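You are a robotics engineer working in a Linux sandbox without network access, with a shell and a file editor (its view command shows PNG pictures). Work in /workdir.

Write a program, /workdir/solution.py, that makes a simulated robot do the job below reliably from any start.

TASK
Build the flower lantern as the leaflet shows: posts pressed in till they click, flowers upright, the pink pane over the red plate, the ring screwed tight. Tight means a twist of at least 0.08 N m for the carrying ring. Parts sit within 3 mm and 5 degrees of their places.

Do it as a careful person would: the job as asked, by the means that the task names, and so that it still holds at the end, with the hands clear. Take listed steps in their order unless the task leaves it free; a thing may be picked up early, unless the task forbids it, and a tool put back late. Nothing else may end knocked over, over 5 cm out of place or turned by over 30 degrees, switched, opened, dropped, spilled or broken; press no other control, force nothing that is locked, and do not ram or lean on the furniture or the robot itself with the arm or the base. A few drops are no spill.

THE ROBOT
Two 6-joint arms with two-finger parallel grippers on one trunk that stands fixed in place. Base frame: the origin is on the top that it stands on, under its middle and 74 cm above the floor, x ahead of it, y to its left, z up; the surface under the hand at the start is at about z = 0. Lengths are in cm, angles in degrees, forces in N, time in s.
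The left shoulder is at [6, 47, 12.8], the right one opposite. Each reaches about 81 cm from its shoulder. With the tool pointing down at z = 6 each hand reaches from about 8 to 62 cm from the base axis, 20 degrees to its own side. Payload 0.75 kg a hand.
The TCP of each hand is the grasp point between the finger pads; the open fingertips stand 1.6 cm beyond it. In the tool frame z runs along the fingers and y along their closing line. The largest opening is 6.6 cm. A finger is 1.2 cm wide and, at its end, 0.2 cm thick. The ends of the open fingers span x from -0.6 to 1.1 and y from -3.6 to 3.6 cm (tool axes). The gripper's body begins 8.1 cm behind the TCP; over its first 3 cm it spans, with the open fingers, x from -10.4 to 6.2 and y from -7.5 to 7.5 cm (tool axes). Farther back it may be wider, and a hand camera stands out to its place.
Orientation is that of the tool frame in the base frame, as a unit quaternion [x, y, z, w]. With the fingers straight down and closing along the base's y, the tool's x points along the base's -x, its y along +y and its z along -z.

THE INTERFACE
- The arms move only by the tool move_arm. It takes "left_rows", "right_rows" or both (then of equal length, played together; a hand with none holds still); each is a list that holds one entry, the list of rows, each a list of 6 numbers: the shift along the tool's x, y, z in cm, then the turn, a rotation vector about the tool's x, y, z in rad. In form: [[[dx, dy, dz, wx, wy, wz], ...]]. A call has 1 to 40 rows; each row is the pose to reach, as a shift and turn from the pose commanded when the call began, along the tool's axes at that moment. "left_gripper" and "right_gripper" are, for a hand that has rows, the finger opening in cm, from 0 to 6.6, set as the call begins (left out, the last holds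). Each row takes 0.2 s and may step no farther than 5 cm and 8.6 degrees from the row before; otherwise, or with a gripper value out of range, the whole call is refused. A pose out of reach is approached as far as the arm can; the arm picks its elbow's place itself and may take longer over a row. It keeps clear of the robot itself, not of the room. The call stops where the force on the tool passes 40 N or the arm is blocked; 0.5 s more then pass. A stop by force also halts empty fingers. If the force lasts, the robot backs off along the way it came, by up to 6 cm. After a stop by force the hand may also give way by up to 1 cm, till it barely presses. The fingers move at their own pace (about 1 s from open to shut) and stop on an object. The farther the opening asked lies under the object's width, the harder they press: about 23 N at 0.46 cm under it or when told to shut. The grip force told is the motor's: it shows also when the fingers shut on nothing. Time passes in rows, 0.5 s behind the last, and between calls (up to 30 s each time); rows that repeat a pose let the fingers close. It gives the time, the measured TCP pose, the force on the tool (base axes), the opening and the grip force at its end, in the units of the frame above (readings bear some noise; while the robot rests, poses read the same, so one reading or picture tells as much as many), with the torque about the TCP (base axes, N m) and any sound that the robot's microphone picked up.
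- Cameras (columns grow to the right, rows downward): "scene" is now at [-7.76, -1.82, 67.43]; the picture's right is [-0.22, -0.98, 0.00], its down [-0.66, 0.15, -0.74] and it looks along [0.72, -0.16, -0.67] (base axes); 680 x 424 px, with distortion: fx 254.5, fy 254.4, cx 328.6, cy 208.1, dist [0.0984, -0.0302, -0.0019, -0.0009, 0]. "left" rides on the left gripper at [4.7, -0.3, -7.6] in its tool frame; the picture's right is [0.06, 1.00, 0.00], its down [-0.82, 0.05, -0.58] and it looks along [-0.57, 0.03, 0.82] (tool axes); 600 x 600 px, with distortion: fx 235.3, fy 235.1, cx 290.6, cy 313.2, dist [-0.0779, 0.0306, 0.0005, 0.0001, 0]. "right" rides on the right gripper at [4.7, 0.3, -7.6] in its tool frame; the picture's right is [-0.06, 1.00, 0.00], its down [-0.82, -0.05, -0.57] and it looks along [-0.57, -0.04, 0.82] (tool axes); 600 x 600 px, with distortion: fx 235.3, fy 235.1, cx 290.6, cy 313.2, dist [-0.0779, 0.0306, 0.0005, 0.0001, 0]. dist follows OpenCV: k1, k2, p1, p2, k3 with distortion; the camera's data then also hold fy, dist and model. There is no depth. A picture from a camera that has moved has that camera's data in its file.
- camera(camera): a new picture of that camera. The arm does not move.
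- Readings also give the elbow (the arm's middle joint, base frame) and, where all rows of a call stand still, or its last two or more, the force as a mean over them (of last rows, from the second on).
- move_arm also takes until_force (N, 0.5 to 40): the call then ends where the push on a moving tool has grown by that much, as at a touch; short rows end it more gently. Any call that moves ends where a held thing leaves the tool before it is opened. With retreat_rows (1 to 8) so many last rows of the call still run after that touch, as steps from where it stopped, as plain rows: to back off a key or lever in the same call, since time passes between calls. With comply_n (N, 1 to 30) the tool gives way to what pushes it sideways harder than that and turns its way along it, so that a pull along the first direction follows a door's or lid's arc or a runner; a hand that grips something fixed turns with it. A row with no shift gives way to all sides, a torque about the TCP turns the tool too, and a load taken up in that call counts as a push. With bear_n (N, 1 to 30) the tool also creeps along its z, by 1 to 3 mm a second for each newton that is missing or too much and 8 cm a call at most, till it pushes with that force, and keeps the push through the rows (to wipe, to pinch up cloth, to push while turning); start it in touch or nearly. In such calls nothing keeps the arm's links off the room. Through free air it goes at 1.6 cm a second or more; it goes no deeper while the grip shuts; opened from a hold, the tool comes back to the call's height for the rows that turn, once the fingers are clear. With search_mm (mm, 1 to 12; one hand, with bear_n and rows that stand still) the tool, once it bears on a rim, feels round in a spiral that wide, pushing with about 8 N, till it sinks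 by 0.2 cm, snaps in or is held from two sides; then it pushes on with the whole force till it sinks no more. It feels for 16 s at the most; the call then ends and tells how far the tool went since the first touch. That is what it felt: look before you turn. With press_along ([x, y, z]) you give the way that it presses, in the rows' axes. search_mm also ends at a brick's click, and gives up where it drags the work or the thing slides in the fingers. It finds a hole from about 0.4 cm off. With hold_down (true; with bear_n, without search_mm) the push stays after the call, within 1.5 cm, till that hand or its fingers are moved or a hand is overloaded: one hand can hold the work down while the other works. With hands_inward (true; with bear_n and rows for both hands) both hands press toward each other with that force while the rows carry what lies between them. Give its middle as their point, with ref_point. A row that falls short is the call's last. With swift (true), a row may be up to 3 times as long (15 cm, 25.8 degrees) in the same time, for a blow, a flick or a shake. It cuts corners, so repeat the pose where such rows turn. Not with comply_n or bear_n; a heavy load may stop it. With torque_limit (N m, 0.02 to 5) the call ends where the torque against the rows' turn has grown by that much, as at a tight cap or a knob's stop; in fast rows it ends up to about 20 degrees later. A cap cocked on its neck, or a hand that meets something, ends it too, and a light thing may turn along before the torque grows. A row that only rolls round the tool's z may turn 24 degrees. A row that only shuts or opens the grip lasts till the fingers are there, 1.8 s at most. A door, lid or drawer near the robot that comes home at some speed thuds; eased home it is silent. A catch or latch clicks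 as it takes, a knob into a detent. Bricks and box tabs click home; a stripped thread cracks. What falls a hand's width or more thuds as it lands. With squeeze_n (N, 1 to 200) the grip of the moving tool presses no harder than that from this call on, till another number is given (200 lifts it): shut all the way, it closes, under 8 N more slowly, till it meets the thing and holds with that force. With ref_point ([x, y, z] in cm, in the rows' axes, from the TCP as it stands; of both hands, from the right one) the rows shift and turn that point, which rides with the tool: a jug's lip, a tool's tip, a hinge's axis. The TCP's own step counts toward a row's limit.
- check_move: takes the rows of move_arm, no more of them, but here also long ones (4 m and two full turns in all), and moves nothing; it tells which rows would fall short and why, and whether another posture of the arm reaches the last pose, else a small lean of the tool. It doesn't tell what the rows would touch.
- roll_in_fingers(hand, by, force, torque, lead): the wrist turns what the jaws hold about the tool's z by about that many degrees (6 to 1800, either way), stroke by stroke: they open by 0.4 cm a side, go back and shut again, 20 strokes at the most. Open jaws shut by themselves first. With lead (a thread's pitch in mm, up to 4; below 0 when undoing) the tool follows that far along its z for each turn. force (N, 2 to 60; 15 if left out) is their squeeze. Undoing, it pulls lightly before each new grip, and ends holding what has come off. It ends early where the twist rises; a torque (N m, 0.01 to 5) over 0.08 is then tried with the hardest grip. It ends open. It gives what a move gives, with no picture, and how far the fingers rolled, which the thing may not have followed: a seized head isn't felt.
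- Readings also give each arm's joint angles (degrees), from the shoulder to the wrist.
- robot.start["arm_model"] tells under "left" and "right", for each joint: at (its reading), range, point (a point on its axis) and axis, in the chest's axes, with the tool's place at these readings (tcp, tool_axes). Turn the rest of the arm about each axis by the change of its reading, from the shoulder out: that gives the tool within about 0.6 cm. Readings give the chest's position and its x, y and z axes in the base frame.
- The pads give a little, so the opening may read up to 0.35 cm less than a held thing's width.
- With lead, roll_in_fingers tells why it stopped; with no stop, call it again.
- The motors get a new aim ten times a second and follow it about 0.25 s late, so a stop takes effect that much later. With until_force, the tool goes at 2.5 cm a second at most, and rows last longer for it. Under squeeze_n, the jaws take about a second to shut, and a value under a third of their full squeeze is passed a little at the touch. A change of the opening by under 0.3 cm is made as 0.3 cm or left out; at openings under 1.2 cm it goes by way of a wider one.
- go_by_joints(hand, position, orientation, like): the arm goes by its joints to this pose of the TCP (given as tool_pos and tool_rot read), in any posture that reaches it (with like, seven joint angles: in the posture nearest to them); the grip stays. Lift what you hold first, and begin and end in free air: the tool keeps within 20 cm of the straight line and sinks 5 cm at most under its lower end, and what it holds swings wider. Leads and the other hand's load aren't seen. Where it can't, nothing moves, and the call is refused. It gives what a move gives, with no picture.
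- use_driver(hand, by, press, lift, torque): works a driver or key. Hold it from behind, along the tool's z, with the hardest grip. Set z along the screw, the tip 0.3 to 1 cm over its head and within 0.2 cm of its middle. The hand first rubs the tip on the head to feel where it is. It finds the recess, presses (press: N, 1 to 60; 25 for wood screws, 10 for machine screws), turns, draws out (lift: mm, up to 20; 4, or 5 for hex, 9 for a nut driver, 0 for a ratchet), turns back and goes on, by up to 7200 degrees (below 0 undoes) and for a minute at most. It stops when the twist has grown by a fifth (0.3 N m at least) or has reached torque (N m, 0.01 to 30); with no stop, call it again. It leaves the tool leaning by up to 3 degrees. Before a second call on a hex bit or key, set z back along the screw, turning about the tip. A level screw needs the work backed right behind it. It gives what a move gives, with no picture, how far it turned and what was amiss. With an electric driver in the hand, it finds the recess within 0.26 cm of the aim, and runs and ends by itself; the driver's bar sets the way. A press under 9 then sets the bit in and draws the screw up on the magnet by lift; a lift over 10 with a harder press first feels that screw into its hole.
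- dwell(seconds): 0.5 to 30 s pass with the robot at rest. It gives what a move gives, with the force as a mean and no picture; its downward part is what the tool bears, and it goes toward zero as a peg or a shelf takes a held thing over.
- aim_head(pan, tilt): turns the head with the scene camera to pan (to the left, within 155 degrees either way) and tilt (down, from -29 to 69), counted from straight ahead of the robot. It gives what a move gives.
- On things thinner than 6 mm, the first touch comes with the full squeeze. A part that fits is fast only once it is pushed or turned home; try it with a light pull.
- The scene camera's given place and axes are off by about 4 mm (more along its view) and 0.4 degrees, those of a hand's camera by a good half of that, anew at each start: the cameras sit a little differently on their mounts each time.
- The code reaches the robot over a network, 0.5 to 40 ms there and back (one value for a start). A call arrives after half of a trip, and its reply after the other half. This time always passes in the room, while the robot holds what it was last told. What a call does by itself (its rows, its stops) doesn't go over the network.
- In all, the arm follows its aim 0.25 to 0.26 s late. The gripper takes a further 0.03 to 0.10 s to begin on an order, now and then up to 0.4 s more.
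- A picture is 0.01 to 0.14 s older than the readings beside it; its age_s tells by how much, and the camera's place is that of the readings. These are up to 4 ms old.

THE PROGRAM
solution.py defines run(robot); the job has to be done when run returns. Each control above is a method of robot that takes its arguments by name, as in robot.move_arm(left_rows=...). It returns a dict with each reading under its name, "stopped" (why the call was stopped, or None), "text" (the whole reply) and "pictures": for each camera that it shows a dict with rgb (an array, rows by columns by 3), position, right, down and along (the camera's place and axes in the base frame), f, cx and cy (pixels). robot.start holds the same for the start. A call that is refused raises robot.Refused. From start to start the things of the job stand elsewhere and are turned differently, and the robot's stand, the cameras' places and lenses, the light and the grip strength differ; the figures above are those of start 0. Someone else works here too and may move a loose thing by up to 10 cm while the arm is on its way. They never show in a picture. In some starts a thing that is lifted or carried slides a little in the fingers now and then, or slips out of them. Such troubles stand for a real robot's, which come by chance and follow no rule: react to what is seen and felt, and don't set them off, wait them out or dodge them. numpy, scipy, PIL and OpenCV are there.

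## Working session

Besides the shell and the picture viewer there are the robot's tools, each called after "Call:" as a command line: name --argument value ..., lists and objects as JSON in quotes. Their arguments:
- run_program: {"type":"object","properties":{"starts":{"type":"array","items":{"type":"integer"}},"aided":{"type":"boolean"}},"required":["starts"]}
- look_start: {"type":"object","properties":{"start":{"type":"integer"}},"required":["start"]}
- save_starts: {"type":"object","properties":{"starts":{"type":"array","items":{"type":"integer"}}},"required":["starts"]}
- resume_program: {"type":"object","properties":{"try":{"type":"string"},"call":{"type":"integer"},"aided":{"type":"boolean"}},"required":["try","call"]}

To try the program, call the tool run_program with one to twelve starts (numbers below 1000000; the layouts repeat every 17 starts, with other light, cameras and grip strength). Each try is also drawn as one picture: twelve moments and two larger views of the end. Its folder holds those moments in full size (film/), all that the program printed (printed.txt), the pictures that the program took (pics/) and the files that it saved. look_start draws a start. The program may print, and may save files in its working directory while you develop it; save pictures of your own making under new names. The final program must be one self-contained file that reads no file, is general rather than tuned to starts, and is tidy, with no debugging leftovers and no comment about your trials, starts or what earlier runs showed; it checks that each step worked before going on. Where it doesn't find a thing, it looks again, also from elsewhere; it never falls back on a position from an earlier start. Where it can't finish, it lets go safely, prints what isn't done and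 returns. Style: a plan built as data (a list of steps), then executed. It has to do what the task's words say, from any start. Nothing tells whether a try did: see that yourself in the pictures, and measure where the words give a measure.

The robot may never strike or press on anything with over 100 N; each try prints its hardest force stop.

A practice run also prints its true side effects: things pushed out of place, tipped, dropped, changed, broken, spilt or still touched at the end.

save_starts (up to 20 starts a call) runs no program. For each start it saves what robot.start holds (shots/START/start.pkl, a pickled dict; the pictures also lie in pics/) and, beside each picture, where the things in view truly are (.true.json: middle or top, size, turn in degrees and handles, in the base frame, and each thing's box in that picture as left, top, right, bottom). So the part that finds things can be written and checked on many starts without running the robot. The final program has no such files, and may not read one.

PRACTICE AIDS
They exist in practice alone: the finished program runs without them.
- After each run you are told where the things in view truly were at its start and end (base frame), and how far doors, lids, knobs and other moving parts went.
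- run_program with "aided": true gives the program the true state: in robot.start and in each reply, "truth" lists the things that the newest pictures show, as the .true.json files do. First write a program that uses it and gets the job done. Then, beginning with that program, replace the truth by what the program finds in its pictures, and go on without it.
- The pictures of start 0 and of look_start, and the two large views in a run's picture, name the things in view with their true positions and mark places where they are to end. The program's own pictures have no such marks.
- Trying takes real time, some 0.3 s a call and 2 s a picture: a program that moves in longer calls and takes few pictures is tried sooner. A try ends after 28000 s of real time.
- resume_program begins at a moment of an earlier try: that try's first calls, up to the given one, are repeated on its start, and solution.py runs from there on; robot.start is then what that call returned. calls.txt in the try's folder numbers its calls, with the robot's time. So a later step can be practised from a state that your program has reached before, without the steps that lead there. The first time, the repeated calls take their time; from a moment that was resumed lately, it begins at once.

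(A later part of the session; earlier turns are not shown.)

View /workdir/v/a.png

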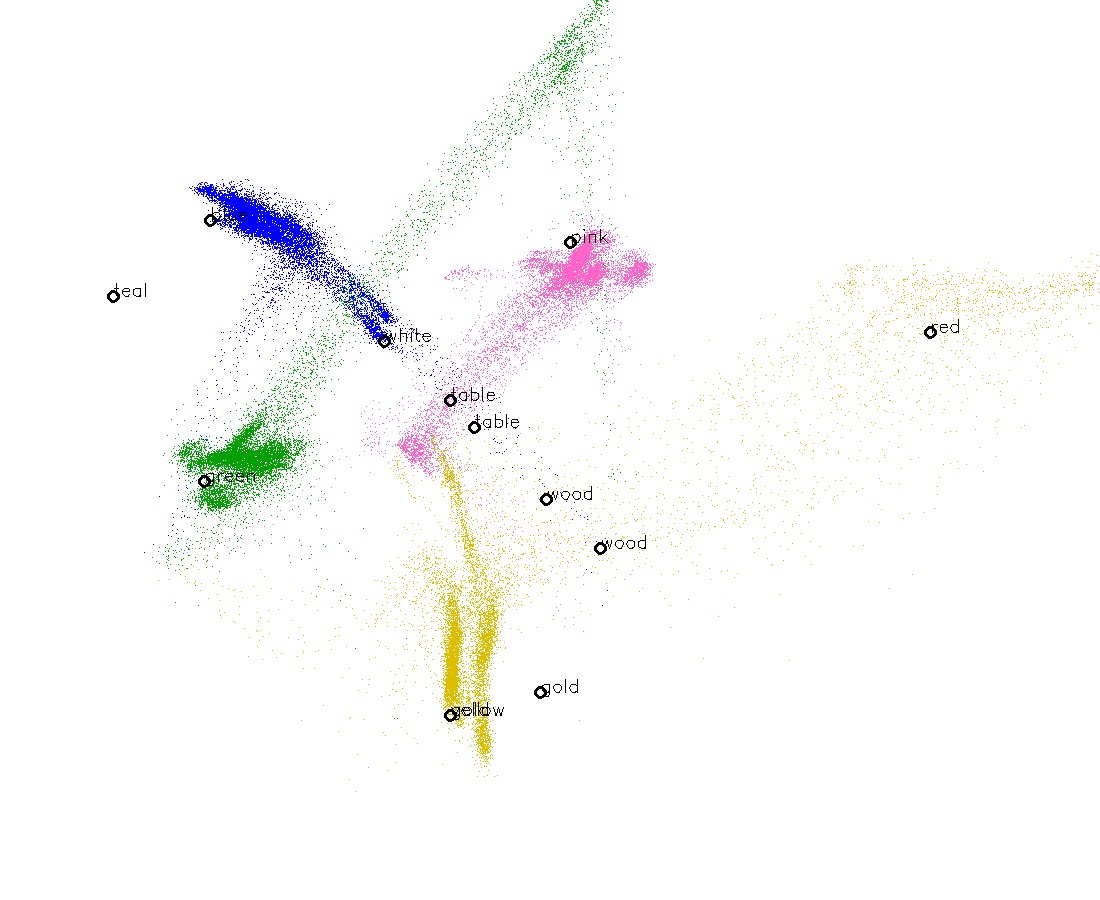

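```bash
cd /workdir; wc -l src/*.py; cat mk.sh; cat src/a_geom.py src/b_shapes.py
```

```text
   97 src/a_geom.py
  156 src/b_shapes.py
  222 src/c_vision.py
  120 src/d_seek.py
  222 src/e_arm.py
  272 src/f_bench.py
  178 src/g_hand.py
  308 src/h_steps.py
   70 src/i_plan.py
 1645 total
#!/bin/bash
cd /workdir; cat src/[a-z]_*.py dev/hooks.py "$@" > solution.py; python -m py_compile solution.py
"""Builds the flower lantern: light, posts, panes, roof and ring, in the leaflet's order.

Every part is found by fitting its shape to the pictures.  Both arms are first calibrated on
the lantern base; the right hand then does the fitting, and the left hand brings it what lies
out of its reach.  Lengths are in cm, angles in degrees, poses are 4 x 4 matrices.
"""
import collections
import itertools

import cv2
import numpy as np
from scipy.ndimage import gaussian_filter1d
from scipy.optimize import least_squares
from scipy.spatial import ConvexHull
from scipy.spatial.transform import Rotation

# ---------------------------------------------------------------------------------- geometry

ORIGIN = np.zeros(3)
X, Y, Z = np.eye(3)


def rot(vector):
    return cv2.Rodrigues(np.radians(np.asarray(vector, float)))[0]


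def rotvec(R):
    return np.degrees(Rotation.from_matrix(R[:3, :3]).as_rotvec())


def pose(place=(0, 0, 0), R=np.eye(3)):
    T = np.eye(4)
    T[:3, :3], T[:3, 3] = R, place
    return T


def spin(degrees, axis=Z):
    return pose(R=rot(degrees * axis))


def inverse(T):
    return pose(-T[:3, :3].T @ T[:3, 3], T[:3, :3].T)


def apply(T, points):
    return np.asarray(points, float) @ T[:3, :3].T + T[:3, 3]


def raised(T, height):
    return pose(height * Z) @ T


def nudged(T, twist):
    """T shifted, and turned about its own origin, along the base axes."""
    return pose(T[:3, 3] + twist[:3], rot(twist[3:]) @ T[:3, :3])


def offset(T, origin):
    """The twist that nudges origin into T."""
    return np.r_[T[:3, 3] - origin[:3, 3], rotvec(T[:3, :3] @ origin[:3, :3].T)]


def norm(vector):
    return np.linalg.norm(vector, axis=-1)


def unit(vector):
    return vector / (norm(vector)[..., None] + 1e-12)


def bearing(vector):
    return np.degrees(np.arctan2(vector[1], vector[0]))


def wrap(angle, period=360):
    return (angle + period / 2) % period - period / 2


def lean(T):
    return np.degrees(np.arccos(np.clip(T[2, 2], -1, 1)))


def upright(T):
    """T with its z axis set vertical."""
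    return pose(T[:3, 3], rot(lean(T) * unit(np.cross(T[:3, 2], Z))) @ T[:3, :3])


def nearest(T, like, period=90):
    """T spun about its own z by whole periods, so that it is turned most like another pose."""
    return T @ spin(period * round(bearing(T[:3, :3].T @ like[:3, 0]) / period))


def tool(place, heading, tilt=0., roll=0.):
    """A hand's pose; its fingers lean by tilt from straight down toward heading."""
    return pose(place, rot(heading * Z) @ rot((180 - tilt) * Y) @ rot(roll * Z))


# ------------------------------------------------------------------------------------ shapes


def outline(half_x, half_y, z, x=0., y=0.):
    return np.array([[x + i * half_x, y + j * half_y, z]
                     for i, j in ((1, 1), (-1, 1), (-1, -1), (1, -1))])


def circle(radius, z, count=24):
    angles = np.arange(count) * 2 * np.pi / count
    return np.c_[radius * np.cos(angles), radius * np.sin(angles), np.full(count, z)]


def block(half_x, half_y, bottom, top, x=0., y=0.):
    return np.r_[outline(half_x, half_y, bottom, x, y), outline(half_x, half_y, top, x, y)]


def disc(radius, bottom, top, count=24):
    return np.r_[circle(radius, bottom, count), circle(radius, top, count)]


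def fourfold(points):
    return [apply(spin(90 * k), points) for k in range(4)]


def edge_points(a, b, normals, widths):
    """Rows of point, step to the next, both faces' normals and their widths along an edge."""
    count = int(np.ceil(4 * norm(b - a) ** .7))
    points = a + np.outer((np.arange(count) + .5) / count, b - a)
    return np.c_[points, np.tile(np.r_[(b - a) / count, normals[0], normals[1], widths], (count, 1))]


def rim(points):
    return [(a, b, Z) for a, b in zip(points, np.roll(points, 1, 0))]


class Shape:
    """Convex solids of one colour, and marks on their faces: lines as (start, end, normal)."""

    def __init__(self, colour, solids, marks=()):
        self.colour = colour
        self.solids = solids
        hulls = [ConvexHull(solid) for solid in solids]
        planes = [np.unique(hull.equations.round(4), axis=0) for hull in hulls]
        most = max(map(len, planes))
        self.planes = np.array([np.resize(p, (most, 4)) for p in planes])
        self.corners = np.vstack(solids)
        self.middle = (self.corners.min(0) + self.corners.max(0)) / 2
        self.radius = norm(self.corners - self.middle).max()
        cloud = np.random.default_rng(0).uniform(self.corners.min(0), self.corners.max(0), (2000, 3))
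        self.inner = cloud[self.distance(cloud) < 0][:48]
        edges = np.vstack([edge for hull in hulls for edge in self._edges(hull)])
        points, n1, n2 = edges[:, :3], edges[:, 6:9], edges[:, 9:12]
        seam = np.any([self.distance(points + .03 * a - .01 * b) < 0
                       for a, b in ((n1, n2), (n2, n1))], axis=0)
        self.edges = np.vstack([edges[~seam]] + [edge_points(a, b, (n, n), (1, 1)) for a, b, n in marks])

    @staticmethod
    def _edges(hull):
        for i, corner in np.ndindex(hull.neighbors.shape):
            j = hull.neighbors[i, corner]
            planes = hull.equations[[i, j]]
            if i < j and planes[0, :3] @ planes[1, :3] < .9999:
                a, b = hull.points[np.delete(hull.simplices[i], corner)]
                reach = norm(np.cross(hull.points - a, unit(b - a)))
                widths = [reach[abs(hull.points @ p[:3] + p[3]) < 1e-3].max() for p in planes]
                yield edge_points(a, b, planes[:, :3], widths)

    def distance(self, points):
        """About how far points lie outside the shape."""
        return (self.planes[..., :3] @ points.T + self.planes[..., 3:]).max(1).min(0)

    def hit(self, origin, rays):
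        """The multiple of each ray at which it enters the shape."""
        slope = self.planes[..., :3] @ rays.T + 1e-12
        steps = -(self.planes[..., :3] @ origin + self.planes[..., 3])[..., None] / slope
        enter = np.where(slope < 0, steps, -np.inf).max(1)
        leave = np.where(slope > 0, steps, np.inf).min(1)
        return np.where((enter < leave) & (enter > 0), enter, np.inf).min(0)


def hoop(radius, thickness, height, count):
    """The pieces of a ring that stands in the x-z plane."""
    section = circle(thickness, 0, 8) + radius * X
    cuts = [apply(spin(360 * k / count, Y), section) + height * Z for k in range(count + 1)]
    return [np.r_[a, b] for a, b in zip(cuts, cuts[1:])]


BASE_TOP, POST_TOP, SOCKET, SOCKET_FLOOR, WELL_FLOOR = 2.4, 13.9, 4.7, 1.2, 1.
BASE = Shape('wood', [block(6.8, 6.8, 0, BASE_TOP)],
             sum(map(rim, fourfold(outline(.62, .62, BASE_TOP, SOCKET, SOCKET))), rim(circle(2, BASE_TOP))))
LIGHT = Shape('white', [disc(1.9, 0, 3), np.r_[circle(.2, 3, 8), circle(.47, 3.7, 8), circle(.08, 5, 8)]])
POST = Shape('white', [block(.46, .46, 1.2, 12.65)] + fourfold(
    np.r_[block(.33, .33, 1.2, 12.2, .57, .57), outline(.185, .185, 12.7, .565, .565)]),
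    [mark for y in (-.24, .24) for mark in fourfold([[.9, y, 1.2], [.9, y, 12.2], X])])
PANES = {colour: Shape(colour, [block(4.2, .2, 0, 11.2)])
         for colour in ('blue', 'yellow', 'green', 'pink')}
ROOF = Shape('teal', [block(6.6, 6.6, 0, .75),
                      np.r_[block(6.8, 6.8, .75, 1.27), outline(1.6, 1.6, 3.85)],
                      block(1.6, 1.6, 3.85, 5.95), disc(.3, 5.95, 6.7, 12)])
RING = Shape('gold', [np.r_[disc(.88, 0, .88, 12), circle(.35, 1.28, 12)]] + hoop(1.42, .29, 2.55, 16))
HOLDERS = {POST: Shape('table', [block(5.2, 5.2, -1.1, -.2), block(2.5, 2.5, -.2, 1.2)]),
           **dict.fromkeys(PANES.values(), Shape('table', [block(4.6, .9, 0, 2)]))}
FINGER = Shape('dark', [np.r_[outline(.55, .1, 1.6, 0, .15), outline(2.9, .7, -5.5, 0, 1.4)],
                        block(2.2, 1.6, -8.1, -3.8, 0, 2.3)])
PALM = Shape('dark', [block(3, 7.5, -15, -8.1), block(1.6, 2, -11, -7, 4.6),
                      block(3.7, 4, -15, -9, -6.7), block(3, 3.5, -22, -15)])
LIMB = Shape('dark', [block(2.5, 3, -3, 30)])


class Body:
    """A shape at a pose, which may ride with a carrier: an arm or another body."""

    def __init__(self, shape, T):
        self.shape, self.local, self.carrier = shape, T, None
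        self.seat = None        # the pose on the base at which a hand has left it

    @property
    def T(self):
        return self.carrier.T @ self.local if self.carrier else self.local

    @T.setter
    def T(self, T):
        self.local = inverse(self.carrier.T) @ T if self.carrier else T

    def ride(self, carrier):
        T, self.carrier = self.T, carrier
        self.T = T

    @property
    def middle(self):
        return apply(self.T, self.shape.middle)

    @property
    def bottom(self):
        return apply(self.T, self.shape.corners)[:, 2].min()

    @property
    def points(self):
        return apply(self.T, self.shape.edges[::2, :3])

    def distance(self, points):
        return self.shape.distance(apply(inverse(self.T), points))

    def gap(self, other, enough=3.):
        """About how far two bodies are apart, or enough if they are farther."""
        if max(a.distance(b.middle[None])[0] - b.shape.radius
               for a, b in ((self, other), (other, self))) > enough:
            return enough
        return min(enough, self.distance(other.points).min(), other.distance(self.points).min())


def hand_bodies(T, gap):
    return [Body(PALM, T)] + [Body(FINGER, T @ spin(turn) @ pose(gap / 2 * Y)) for turn in (0, 180)]
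```

```bash
cd /workdir; cat src/c_vision.py
```

```text
# ------------------------------------------------------------------------------------ vision

# Log ratios of red and blue to green, counted from those of the table top.
COLOURS = {
    'table': [(0, 0), (.04, -.06)], 'wood': [(.16, -.22), (.25, -.33)], 'white': [(-.11, .13)],
    'blue': [(-.4, .4)], 'green': [(-.41, -.18)], 'pink': [(.2, .35)], 'teal': [(-.56, .23)],
    'yellow': [(0, -.7)], 'gold': [(0, -.7), (.15, -.65)], 'red': [(.8, .15)],
}
TABLE = (28, -52), (66, 52)     # the corners of the part of the table that the hands can work on


def grid(low, high, step):
    return np.stack(np.meshgrid(*map(np.arange, low, high, (step, step)), [0.], indexing='ij'), -1)[:, :, 0]


def camera_pose(picture):
    axes = np.array([picture['right'], picture['down'], picture['along']], float).T
    return pose(picture['position'], Rotation.from_matrix(axes).as_matrix())


class View:
    """A picture freed of lens distortion, with its camera's pose."""

    def __init__(self, picture):
        self.f = np.array([picture['f'], picture.get('fy', picture['f'])])
        self.centre = np.array([picture['cx'], picture['cy']])
        lens = np.c_[np.diag(self.f), self.centre]
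        lens = np.r_[lens, [Z]]
        self.centre = self.centre + 20
        flat = np.r_[np.c_[np.diag(self.f), self.centre], [Z]]
        rgb = np.asarray(picture['rgb'])
        self.size = np.array(rgb.shape[1::-1]) + 40
        maps = cv2.initUndistortRectifyMap(lens, np.array(picture.get('dist', [0.] * 5), float),
                                           None, flat, tuple(self.size), cv2.CV_32FC1)
        self.rgb = cv2.remap(rgb, *maps, cv2.INTER_CUBIC, borderMode=cv2.BORDER_REPLICATE)
        self.valid = ((maps[0] > 2) & (maps[0] < rgb.shape[1] - 3)
                      & (maps[1] > 2) & (maps[1] < rgb.shape[0] - 3))
        self.T = camera_pose(picture)
        self.tint = np.zeros(2)
        self.hands = []
        self.shares = {}

    def project(self, points):
        local = apply(inverse(self.T), points)
        return local[..., :2] / np.maximum(local[..., 2:], .3) * self.f + self.centre

    def rays(self, pixels):
        return np.c_[(pixels - self.centre) / self.f, np.ones(len(pixels))] @ self.T[:3, :3].T

    def at(self, image, pixels):
        """The image's values at pixels; zero outside it."""
        x, y = np.moveaxis(pixels.round().astype(int), -1, 0)
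        inside = (x >= 0) & (x < self.size[0]) & (y >= 0) & (y < self.size[1])
        values = image[y * inside, x * inside]
        return values * inside.reshape(inside.shape + (1,) * (image.ndim - 2))

    def chroma(self):
        log = np.log(cv2.GaussianBlur(self.rgb.astype(np.float32), (0, 0), .6) + 4)
        return log[..., ::2] - log[..., 1:2]

    def table_tint(self):
        """The commonest chroma where the table top should be."""
        pixels = self.project(grid(*TABLE, .5).reshape(-1, 3))
        chroma = self.at(self.chroma(), pixels[self.at(self.valid & (self.rgb.max(2) > 70), pixels)])
        tint = np.median(chroma, 0)
        for spread in (.15, .1, .07):
            tint = np.median(chroma[norm(chroma - tint) < spread], 0)
        return tint

    def share(self, colour):
        """How surely each pixel is of this colour, from 0 to 1."""
        if colour not in self.shares:
            self.shares[colour] = self._share(colour)
        return self.shares[colour]

    def _share(self, colour):
        chroma = self.chroma() - self.tint.astype(np.float32)

        def distance(samples):
            return np.min([cv2.magnitude(chroma[..., 0] - r, chroma[..., 1] - b)
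                           for r, b in samples], axis=0)

        own = COLOURS[colour]
        others = [s for samples in COLOURS.values() if not set(samples) & set(own) for s in samples]
        lead = distance(others) - distance(own)
        bright = np.clip((self.rgb.max(2) - (70 if colour == 'white' else 35)) / np.float32(20), 0, 1)
        return np.clip(.5 + 6 * lead, 0, 1) * bright * self.valid

    def silhouette(self, bodies, corner=(0, 0), size=None):
        mask = np.zeros(tuple(self.size if size is None else size)[::-1], np.uint8)
        for body in bodies:
            if (body.middle - self.T[:3, 3]) @ self.T[:3, 2] < 0:
                continue
            pixels = ((self.project(apply(body.T, body.shape.corners)) - corner) * 8).astype(np.int32)
            for part in np.split(pixels, np.cumsum([len(s) for s in body.shape.solids])[:-1]):
                cv2.fillConvexPoly(mask, cv2.convexHull(part), 1, cv2.LINE_8, 3)
        return mask

    def cast(self, pixels, bodies):
        """The depth and the colour of the nearest body at each pixel."""
        rays = self.rays(pixels)
        depth, colour = np.full(len(rays), np.inf), np.full(len(rays), '', object)
        for body in bodies:
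            toward = body.middle - self.T[:3, 3]
            near = np.flatnonzero(norm(np.cross(unit(rays), toward)) < body.shape.radius)
            local = inverse(body.T)
            hit = body.shape.hit(apply(local, self.T[:3, 3]), rays[near] @ local[:3, :3].T)
            nearer = hit < depth[near]
            depth[near[nearer]], colour[near[nearer]] = hit[nearer], body.shape.colour
        return depth, colour


class Outline:
    """The edges of one body that one view should show, and where the picture has them."""

    def __init__(self, view, body, scene):
        self.view, self.body = view, body
        edges, R = body.shape.edges, body.T[:3, :3]
        points = apply(body.T, edges[:, :3])
        eye = view.T[:3, 3] - points
        depth = -eye @ view.T[:3, 2]
        n1, n2 = edges[:, 6:9] @ R.T, edges[:, 9:12] @ R.T
        facing = np.c_[(n1 * unit(eye)).sum(1), (n2 * unit(eye)).sum(1)]
        width = facing * edges[:, 12:] * view.f[0] / norm(eye)[:, None]
        bend = (n1 * n2).sum(1)
        contour = facing.prod(1) < 0
        crease = (width.min(1) > 3) & ((bend < .6) | (bend > .9999))
        pixels = view.project(points)
        along = view.project(points + .01 * edges[:, 3:6] @ R.T) - pixels
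        across = unit(along) @ [[0, -1], [1, 0]]
        outward = view.project(points + .01 * (n1 + n2)) - pixels
        across *= np.where((outward * across).sum(1) < 0, -1, 1)[:, None]
        keep = np.flatnonzero((contour | crease) & (depth > 1.5) & view.at(view.valid, pixels))
        others = [b for b in scene if b is not body] + view.hands
        free = view.cast(pixels[keep], [body])[0] > depth[keep] - .15
        for side in (-3, 3):
            near, colour = view.cast(pixels[keep] + side * across[keep], others)
            free &= (near > depth[keep] - .3) & ((colour != 'dark') | (near > depth[keep] + 3))
        behind = view.cast(pixels[keep] + 2.5 * across[keep], others + [body])[1]
        keep, behind = keep[free], behind[free]
        self.local, self.across = edges[keep, :3], across[keep]
        self.border = contour[keep] & (behind != body.shape.colour)
        self.weight = np.minimum(1, norm(along[keep]) * 100 / 4)
        self.share = view.share(body.shape.colour)

    def search(self, reach):
        """Looks for the likeliest edge within reach pixels across each expected one."""
        self.found = self.view.project(apply(self.body.T, self.local))
        self.seen = np.zeros(len(self.found), bool)
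        if not len(self.found):
            return
        steps = np.arange(-reach - 2.5, reach + 2.6, .5)
        line = self.found[:, None] + steps[:, None] * self.across[:, None]

        def profile(image):
            rows = [(line + k * self.across[:, None, ::-1] * [1, -1]).astype(np.float32)
                    for k in (-1, 0, 1)]
            return np.mean([cv2.remap(image, row, None, cv2.INTER_CUBIC) for row in rows], axis=0)

        slope = norm(gaussian_filter1d(profile(self.view.rgb), 1.4, axis=1, order=1))
        share = profile(self.share)
        drop = np.roll(share, 4, 1) - np.roll(share, -4, 1)
        merit = np.sqrt(slope) * np.where(self.border[:, None], .1 + np.clip(drop, 0, 1), 1)
        merit *= (slope >= np.roll(slope, 1, 1)) & (slope >= np.roll(slope, -1, 1))
        merit *= np.exp(-.5 * (steps / reach) ** 2) * (abs(steps) <= reach)
        rows, best = np.arange(len(line)), np.clip(merit.argmax(1), 1, len(steps) - 2)
        a, b, c = (slope[rows, best + k] for k in (-1, 0, 1))
        shift = steps[best] + .25 * np.clip((a - c) / (a - 2 * b + c - 1e-9), -1, 1)
        self.found = self.found + shift[:, None] * self.across
        self.seen = (merit[rows, best] > 0) & (b > 1.3) & self.view.at(self.view.valid, self.found)

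    def errors(self):
        """The edges' points, their errors in pixels, and those errors' gradients per cm."""
        points = apply(self.body.T, self.local)
        pixels = self.view.project(points)
        gradient = [((self.view.project(points + .01 * axis) - pixels) * self.across).sum(1) * 100
                    for axis in (X, Y, Z)]
        return points, ((pixels - self.found) * self.across).sum(1), np.transpose(gradient)

    def support(self):
        """The weight of the edges that the picture bears out, and that of all."""
        good = self.seen & (abs(self.errors()[1]) < 1.2)
        return np.array([self.weight @ good, self.weight.sum()])


def fit(views, bodies, scene, slack, reaches=(9, 7, 5, 3, 2, 2)):
    """Moves bodies and views till their edges meet those in the pictures.

    slack maps what may move, carriers first, to the doubt in its pose: shifts and turns along
    the base axes.  Returns the share of the bodies' edges that the pictures bear out.
    """
    movers = list(slack)
    priors = [mover.T for mover in movers]
    stiffness = np.concatenate([np.asarray(slack[mover], float) ** -2 for mover in movers])
    scene = list(scene) + [body for body in bodies if body not in scene]
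    for index, reach in enumerate(reaches):
        if index in (0, len(reaches) - 2):
            outlines = [Outline(view, body, scene) for view in views for body in bodies]
        for edges in outlines:
            edges.search(reach)
        for scale in (reach * .7, reach * .5, reach * .35):
            matrix = np.diag(stiffness)
            pull = stiffness * np.concatenate([offset(m.T, T) for m, T in zip(movers, priors)])
            for edges in outlines:
                points, error, gradient = edges.errors()
                weight = edges.weight * edges.seen / (1 + (error / scale) ** 2) ** 2 / scale ** 2
                rows = np.zeros((len(points), len(stiffness)))
                own = edges.body if edges.body in slack else edges.body.carrier
                for mover, sign in ((own, 1), (edges.view, -1)):
                    if mover in slack:
                        k = 6 * movers.index(mover)
                        turn = np.radians(np.cross(points - mover.T[:3, 3], gradient))
                        rows[:, k:k + 6] = sign * np.c_[gradient, turn]
                matrix += rows.T * weight @ rows
                pull += rows.T * weight @ error
            twists = np.linalg.solve(matrix, -pull).reshape(-1, 6)
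            for mover, T in [(m, nudged(m.T, twist)) for m, twist in zip(movers, twists)]:
                mover.T = T
    good, count = sum(edges.support() for edges in outlines)
    return good / max(count, 12)
```

```bash
cd /workdir; cat src/d_seek.py
```

```text
class Matcher:
    """Rates poses of a shape by how well its silhouette covers its colour in some views.

    Bodies of the scene that may hide it, which for a shape known to be near a place are
    those before that place, do not count against a pose.
    """

    def __init__(self, views, shape, scene, near=None):
        self.views, self.shape, self.votes = views, shape, []
        alike = [body for body in scene if set(COLOURS[body.shape.colour]) & set(COLOURS[shape.colour])]
        for view in views:
            eye = view.T[:3, 3]
            before = [body for body in scene if body.shape is not BASE
                      and (near is None or norm(body.middle - eye) < norm(near - eye))]
            blind, hidden = (cv2.dilate(view.silhouette(bodies), np.ones((3, 3), np.uint8))
                             for bodies in (view.hands + alike, before))
            votes = (2 * view.share(shape.colour) - 1) * view.valid * (1 - blind)
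            self.votes.append(np.where(hidden, votes.clip(0), votes))

    def _patches(self, T):
        body = Body(self.shape, T)
        for view, votes in zip(self.views, self.votes):
            pixels = view.project(apply(T, self.shape.corners))
            low = np.clip(pixels.min(0) - 8, 0, view.size).astype(int)
            high = np.clip(pixels.max(0) + 8, 0, view.size).astype(int)
            if (high > low).all():
                yield (view.silhouette([body], low, high - low), votes[low[1]:high[1], low[0]:high[0]],
                       norm(body.middle - view.T[:3, 3]))

    def score(self, T):
        return sum(float((mask * votes).sum()) * distance for mask, votes, distance in self._patches(T))

    def overlap(self, T):
        """Silhouette and colour in common, as a share of both together."""
        common, union = 0., 0.
        for mask, votes, distance in self._patches(T):
            around = cv2.dilate(mask, np.ones((13, 13), np.uint8))
            common += distance * (mask * (votes > 0)).sum()
            union += distance * ((around * (votes > 0)).sum() + (mask * (votes < 0)).sum())
        return common / max(union, 1000)

    def climb(self, T, steps, rounds=3, frame=None):
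        """Improves T by shifts and turns in a frame, or about the shape's middle, halving them each round."""
        frame = pose(apply(T, self.shape.middle)) if frame is None else frame
        twists = np.diag(steps)[np.flatnonzero(steps)]
        best = self.score(T)
        for scale in .5 ** np.arange(rounds):
            for _ in range(6):
                before = best
                for twist in np.r_[twists, -twists] * scale:
                    trial = frame @ pose(twist[:3], rot(twist[3:])) @ inverse(frame) @ T
                    score = self.score(trial)
                    if score > best:
                        T, best = trial, score
                if best == before:
                    break
        return T

    def merit(self, T, shifts):
        """A quick rating of T under many shifts at once."""
        inner = apply(T, self.shape.inner) + shifts[..., None, :]
        return sum(view.at(votes, view.project(inner)).clip(-.4).mean(-1)
                   for view, votes in zip(self.views, self.votes))


def resting(shape, heights, tilt, turns):
    """Poses of a shape that rests at these heights, with its middle over the origin."""
    poses = [spin(turn) @ spin(tilt, X) @ pose(-shape.middle) for turn in turns]
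    return [raised(T, height - apply(T, shape.corners)[:, 2].min()) for height in heights for T in poses]


BOARD = .9      # the height of the racks' boards
RESTS = {
    BASE: resting(BASE, [0], 0, range(0, 90, 10)),
    LIGHT: resting(LIGHT, [0, BOARD], 0, [0]) + resting(LIGHT, [0], 24, range(0, 360, 45)),
    POST: resting(POST, [2.3], 0, range(0, 90, 15)),
    ROOF: resting(ROOF, [BOARD, 0], 0, range(0, 90, 10)),
    RING: (resting(RING, [BOARD, 0], 101, range(0, 360, 20)) + resting(RING, [BOARD, 0], 0, range(0, 180, 20))),
    **{pane: resting(pane, [BOARD], 0, range(90, 270, 10)) for pane in PANES.values()}}
LOOSE = np.array([2., 2., 1., 4., 4., 10.])     # the doubt in a pose that is only roughly known
RESTING = np.array([1., 1., .15, 2., 2., 10.])  # the same for a thing that rests as it should


def study(views, guess, scene):
    """A body as it rests near a guess, and how well the views bear that out, from 0 to 1."""
    def rated(T):
        body = Body(shape, T)
        support = fit(views, [body], scene, {body: RESTING}, (5, 3, 2, 2))
        return body, .7 * support + .3 * matcher.overlap(body.T)

    shape, place = guess.shape, guess.middle
    matcher = Matcher(views, shape, scene, place)
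    results = [rated(guess.T)]
    if results[0][1] < .85:
        shifts = grid(place[:2] - 2.4, place[:2] + 2.5, .3).reshape(-1, 3)
        starts = [pose(shifts[matcher.merit(rest, shifts).argmax()]) @ rest for rest in RESTS[shape]]
        for start in sorted(starts, key=matcher.score)[-4:] if len(starts) > 10 else starts:
            results.append(rated(matcher.climb(start, np.array([.3, .3, 0, 0, 0, 5]), 2)))
    return max(results, key=lambda result: result[1])


def seek(views, shape, scene, low=TABLE[0], high=TABLE[1]):
    """The likeliest body of a shape between low and high that is not in the scene yet, or None."""
    matcher = Matcher(views, shape, scene)
    rest, places = RESTS[shape][0], grid(low, high, min(1., shape.radius / 8))
    merit = cv2.GaussianBlur(matcher.merit(rest, places), (0, 0), .7)
    peaks = (merit == cv2.dilate(merit, np.ones((7, 7), np.uint8))) & (merit > merit.max() - 2)
    guesses = [Body(shape, pose(place) @ rest) for place in places[peaks][np.argsort(-merit[peaks])[:12]]]
    parts = [body for body in scene if body.shape in RESTS]
    guesses = [guess for guess in guesses if all(part.distance(guess.middle[None])[0] > 1 for part in parts)]
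    best = None, .5
    for guess in sorted(guesses, key=lambda guess: -matcher.overlap(guess.T))[:3]:
        body, trust = study(views, guess, scene)
        if trust > best[1] and all(body.gap(part) > -.3 for part in parts):
            best = body, trust
        if best[1] > .65:
            break
    return best[0]
```

```bash
cd /workdir; cat src/e_arm.py
```

```text
# -------------------------------------------------------------------------------------- arms

SHOULDERS = {'left': np.array([6., 47., 12.8]), 'right': np.array([6., -47., 12.8])}
UPPER_ARM, FOREARM, HAND = np.array([6., 0., 30.]), 30., 20.
LOWEST, HIGHEST = np.array([-150, -95, 28, -160, 12, -165]), np.array([150, 66, 165, 160, 119, 165])
SAG = np.array([0, -1., -.45, 0, 0, 0])         # command less joint angle, without friction
PLAY = np.array([.12, .8, .3, .15, .1, .15])    # what friction adds to that while a joint moves
GIVE = np.array([0, .125, .143])                # degrees per N, for each cm that a degree lowers the hand
WAIST, SHOULDER, ELBOW, _, _, WRIST = np.eye(6)
OPEN = 6.6


class Trouble(Exception):
    """A step did not go as it should."""


def require(condition, otherwise):
    if not condition:
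        raise Trouble(otherwise)


def links(side, q):
    """The poses of the upper arm, the forearm and the tool at these joint angles."""
    upper = pose(SHOULDERS[side], rot(q[0] * Z) @ rot(q[1] * Y))
    fore = upper @ pose(UPPER_ARM, rot(q[2] * Y))
    wrist = fore @ pose(FOREARM * Z, rot(q[3] * Z) @ rot(q[4] * Y) @ rot(q[5] * Z))
    return upper, fore, wrist @ pose(HAND * Z)


def joints(side, T):
    """The joint angles for a tool pose, elbow up; the arm is stretched if it falls short."""
    wrist = T[:3, 3] - HAND * T[:3, 2] - SHOULDERS[side]
    upper, crook = norm(UPPER_ARM), np.arctan2(UPPER_ARM[0], UPPER_ARM[2])
    bend = np.arccos(np.clip((wrist @ wrist - upper ** 2 - FOREARM ** 2) / (2 * upper * FOREARM), -1, 1))
    rise = (np.arctan2(norm(wrist[:2]), wrist[2])
            - np.arctan2(FOREARM * np.sin(bend), upper + FOREARM * np.cos(bend)))
    M = (rot(bearing(wrist) * Z) @ rot(np.degrees(rise + bend) * Y)).T @ T[:3, :3]
    return np.r_[bearing(wrist), np.degrees([
        rise - crook, bend + crook, np.arctan2(M[1, 2], M[0, 2]),
        np.arccos(np.clip(M[2, 2], -1, 1)), np.arctan2(M[2, 1], -M[2, 0])])]


def read_pose(reply, side):
    return pose(reply[side + '_tool_pos'], Rotation.from_quat(reply[side + '_tool_rot']).as_matrix())


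def between(a, b, step):
    """Even steps from a, which is left out, to b."""
    count = max(1, int(np.ceil(np.max(abs(b - a) / step))))
    return [a + (b - a) * (k + 1) / count for k in range(count)]


class Arm:
    """Knows where its hand truly is, and moves it in spite of the soft joints.

    q holds the joint angles as read and command those last ordered.  error is what the
    calibration finds: an offset for each joint, a shift of the arm, and a twist of the camera
    on its mount.  load is the body in the fingers.
    """

    def __init__(self, robot, side):
        self.robot, self.side = robot, side
        self.mount = inverse(read_pose(robot.start, side)) @ camera_pose(robot.start['pictures'][side])
        self.error = np.zeros(15)
        self.load, self.grip, self.clicked = None, None, False
        self.note(robot.start)
        self.command = self.q + SAG

    def note(self, reply):
        self.reply = reply
        self.clicked |= any(sound in str(reply.get('heard')) for sound in ('snap', 'click'))
        self.gap = reply[self.side + '_finger_gap']
        self.q = joints(self.side, read_pose(reply, self.side))

    def frames(self, q):
        return [pose(self.error[6:9]) @ T for T in links(self.side, q + self.error[:6])]

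    @property
    def T(self):
        return self.frames(self.q)[2]

    @property
    def wind(self):
        """How far the command is wound up against each joint."""
        return self.command - SAG - self.q

    def camera(self, q):
        return self.frames(q)[2] @ self.mount @ pose(self.error[9:12], rot(self.error[12:]))

    def solve(self, T):
        return joints(self.side, pose(-self.error[6:9]) @ T) - self.error[:6]

    def strain(self, T):
        """Zero for a pose well within reach, 1 at its limit, and infinite beyond."""
        q = self.solve(T)
        room = np.min(np.minimum(q - LOWEST, HIGHEST - q) / [20, 10, 30, 30, 15, 30])
        return max(0., 1 - room) if room > 0 else np.inf

    def bodies(self, q, gap):
        upper, fore, hand = self.frames(q)
        return hand_bodies(hand, gap) + [Body(LIMB, upper), Body(LIMB, fore)]

    def hold(self, body):
        if self.load and self.load.carrier is self:
            self.load.ride(None)
        self.load = body
        if body:
            body.ride(self)

    def bringing(self, T):
        """The tool's pose that puts the load at T."""
        return T @ inverse(self.load.local)

    def send(self, commands, **options):
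        """Runs through joint commands, in rows that are short enough."""
        path = [self.command]
        for command in commands:
            step = offset(links(self.side, command)[2], links(self.side, path[-1])[2])
            count = int(max(norm(step[:3]) / 4, norm(step[3:]) / 7)) + 1
            path += list(np.linspace(path[-1], command, count + 1)[1:])
        for first in range(1, len(path), 40):
            part = path[first:first + 40]
            origin = inverse(links(self.side, self.command)[2])
            steps = [origin @ links(self.side, command)[2] for command in part]
            rows = [np.r_[T[:3, 3], np.radians(rotvec(T))].tolist() for T in steps]
            self.note(self.robot.move_arm(**{self.side + '_rows': [rows]}, **options))
            self.command = self.q.copy() if self.reply['stopped'] else part[-1]
            if self.load and self.gap < .1:
                self.hold(None)
                raise Trouble('the part has slipped from the fingers')
            if self.reply['stopped']:
                return require('torque_limit' in options, f'the {self.side} arm was stopped: {self.reply["stopped"]}')

    def follow(self, path, free=True, **options):
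        """Runs through joint angles, leading each joint by its friction."""
        last = self.q
        lead = self.wind.clip(-PLAY, PLAY)
        commands, run = [], np.zeros(6)
        for q in path:
            lead = np.where(abs(q - last) > .02, PLAY * np.sign(q - last), lead)
            run = np.where(run * (q - last) < 0, 0, run) + q - last
            commands.append(q + SAG + lead)
            last = q
        self.send(commands, **options)
        if free:
            self.command = self.q + SAG + np.where(abs(run) > 1.5, lead, self.wind.clip(-PLAY, PLAY))

    def slide(self, *poses, step=1.5, **options):
        """Moves the hand along straight lines."""
        self.follow([self.solve(nudged(a, twist)) for a, b in zip((self.T, *poses), poses)
                     for twist in between(np.zeros(6), offset(b, a), np.repeat([step, 3 * step], 3))], **options)

    def settle(self, T, within=.15):
        """Slides to a pose in free air, and makes up for what the hand falls short."""
        for _ in range(4):
            self.slide(T)
            if norm(self.T[:3, 3] - T[:3, 3]) < within:
                break

    def fingers(self, opening, squeeze=200):
        if opening:
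            self.hold(None)
        self.send([self.command], **{self.side + '_gripper': opening, 'squeeze_n': squeeze})

    def roll(self, angle, step=7, **options):
        """Turns the hand about its own axis; gives the torque that then resists a clockwise turn."""
        goal = self.command + angle * WRIST
        self.send(between(self.command, goal, step) + [goal] * 2, **options)
        return -read_pose(self.reply, self.side)[:3, 2] @ self.reply[self.side + '_wrist_torque']

    def gains(self, point):
        """Where a point of the load or the empty hand is, and how a degree of waist, shoulder and elbow moves it."""
        local = apply(self.load.local, point) if self.load else point
        place = apply(self.T, local)
        return place, np.transpose([apply(self.frames(self.q + axis)[2], local) - place
                                    for axis in (WAIST, SHOULDER, ELBOW)])

    def urged(self, turns):
        """The command that takes up the friction of waist, shoulder and elbow and adds these turns."""
        turns = np.r_[turns, 0, 0, 0]
        way = np.sign(turns)
        return self.command + way * np.maximum(PLAY - way * self.wind, 0) + turns

    def aim(self, point, target, within):
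        """Works waist and elbow till the shoulder alone would swing a point of the load onto target.

        The wrist's joints, which move in jerks, are left alone.
        """
        last = np.zeros(3)
        for _ in range(6):
            place, gains = self.gains(point)
            turns = np.linalg.solve(gains, target - place)
            print('    aim', turns * norm(gains.T), self.wind[:3])  #dbg
            turns *= (abs(turns) * norm(gains.T) > within) * [.7, 0, .7]
            if not turns.any():
                return
            onward = turns * last > 0
            self.send([self.urged(turns * ~onward) + np.r_[turns * onward, 0, 0, 0]])
            last = np.where(turns, turns, last)

    def dip(self, point, height):
        """Swings a point of the load down toward a height by the shoulder; gives the height it reaches."""
        place, gains = self.gains(point)
        slack = self.wind * (WAIST + ELBOW)
        goal = self.urged([0, (height - place[2]) / gains[2, 1], 0]) - slack
        self.send([self.command - slack] + between(self.command - slack, goal, .25))
        return self.gains(point)[0][2]

    def press(self, force):
        """Pushes down harder and harder, up to a force or till something clicks, without straying."""
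        start, steps = self.q, int(np.ceil(force / 4))
        drops = [self.T[2, 3] - self.frames(start + axis)[2][2, 3] for axis in (WAIST, SHOULDER, ELBOW)]
        turns = force / steps * GIVE * drops
        self.send([self.urged(turns)])
        for _ in range(steps - 1):
            print('    press', self.q - start, self.reply[self.side + '_contact_force'], self.wind)  #dbg
            if self.clicked:
                break
            self.send([self.command + .7 * (start - self.q) + np.r_[turns, 0, 0, 0]])

    def relax(self):
        self.send([self.q + SAG])
```

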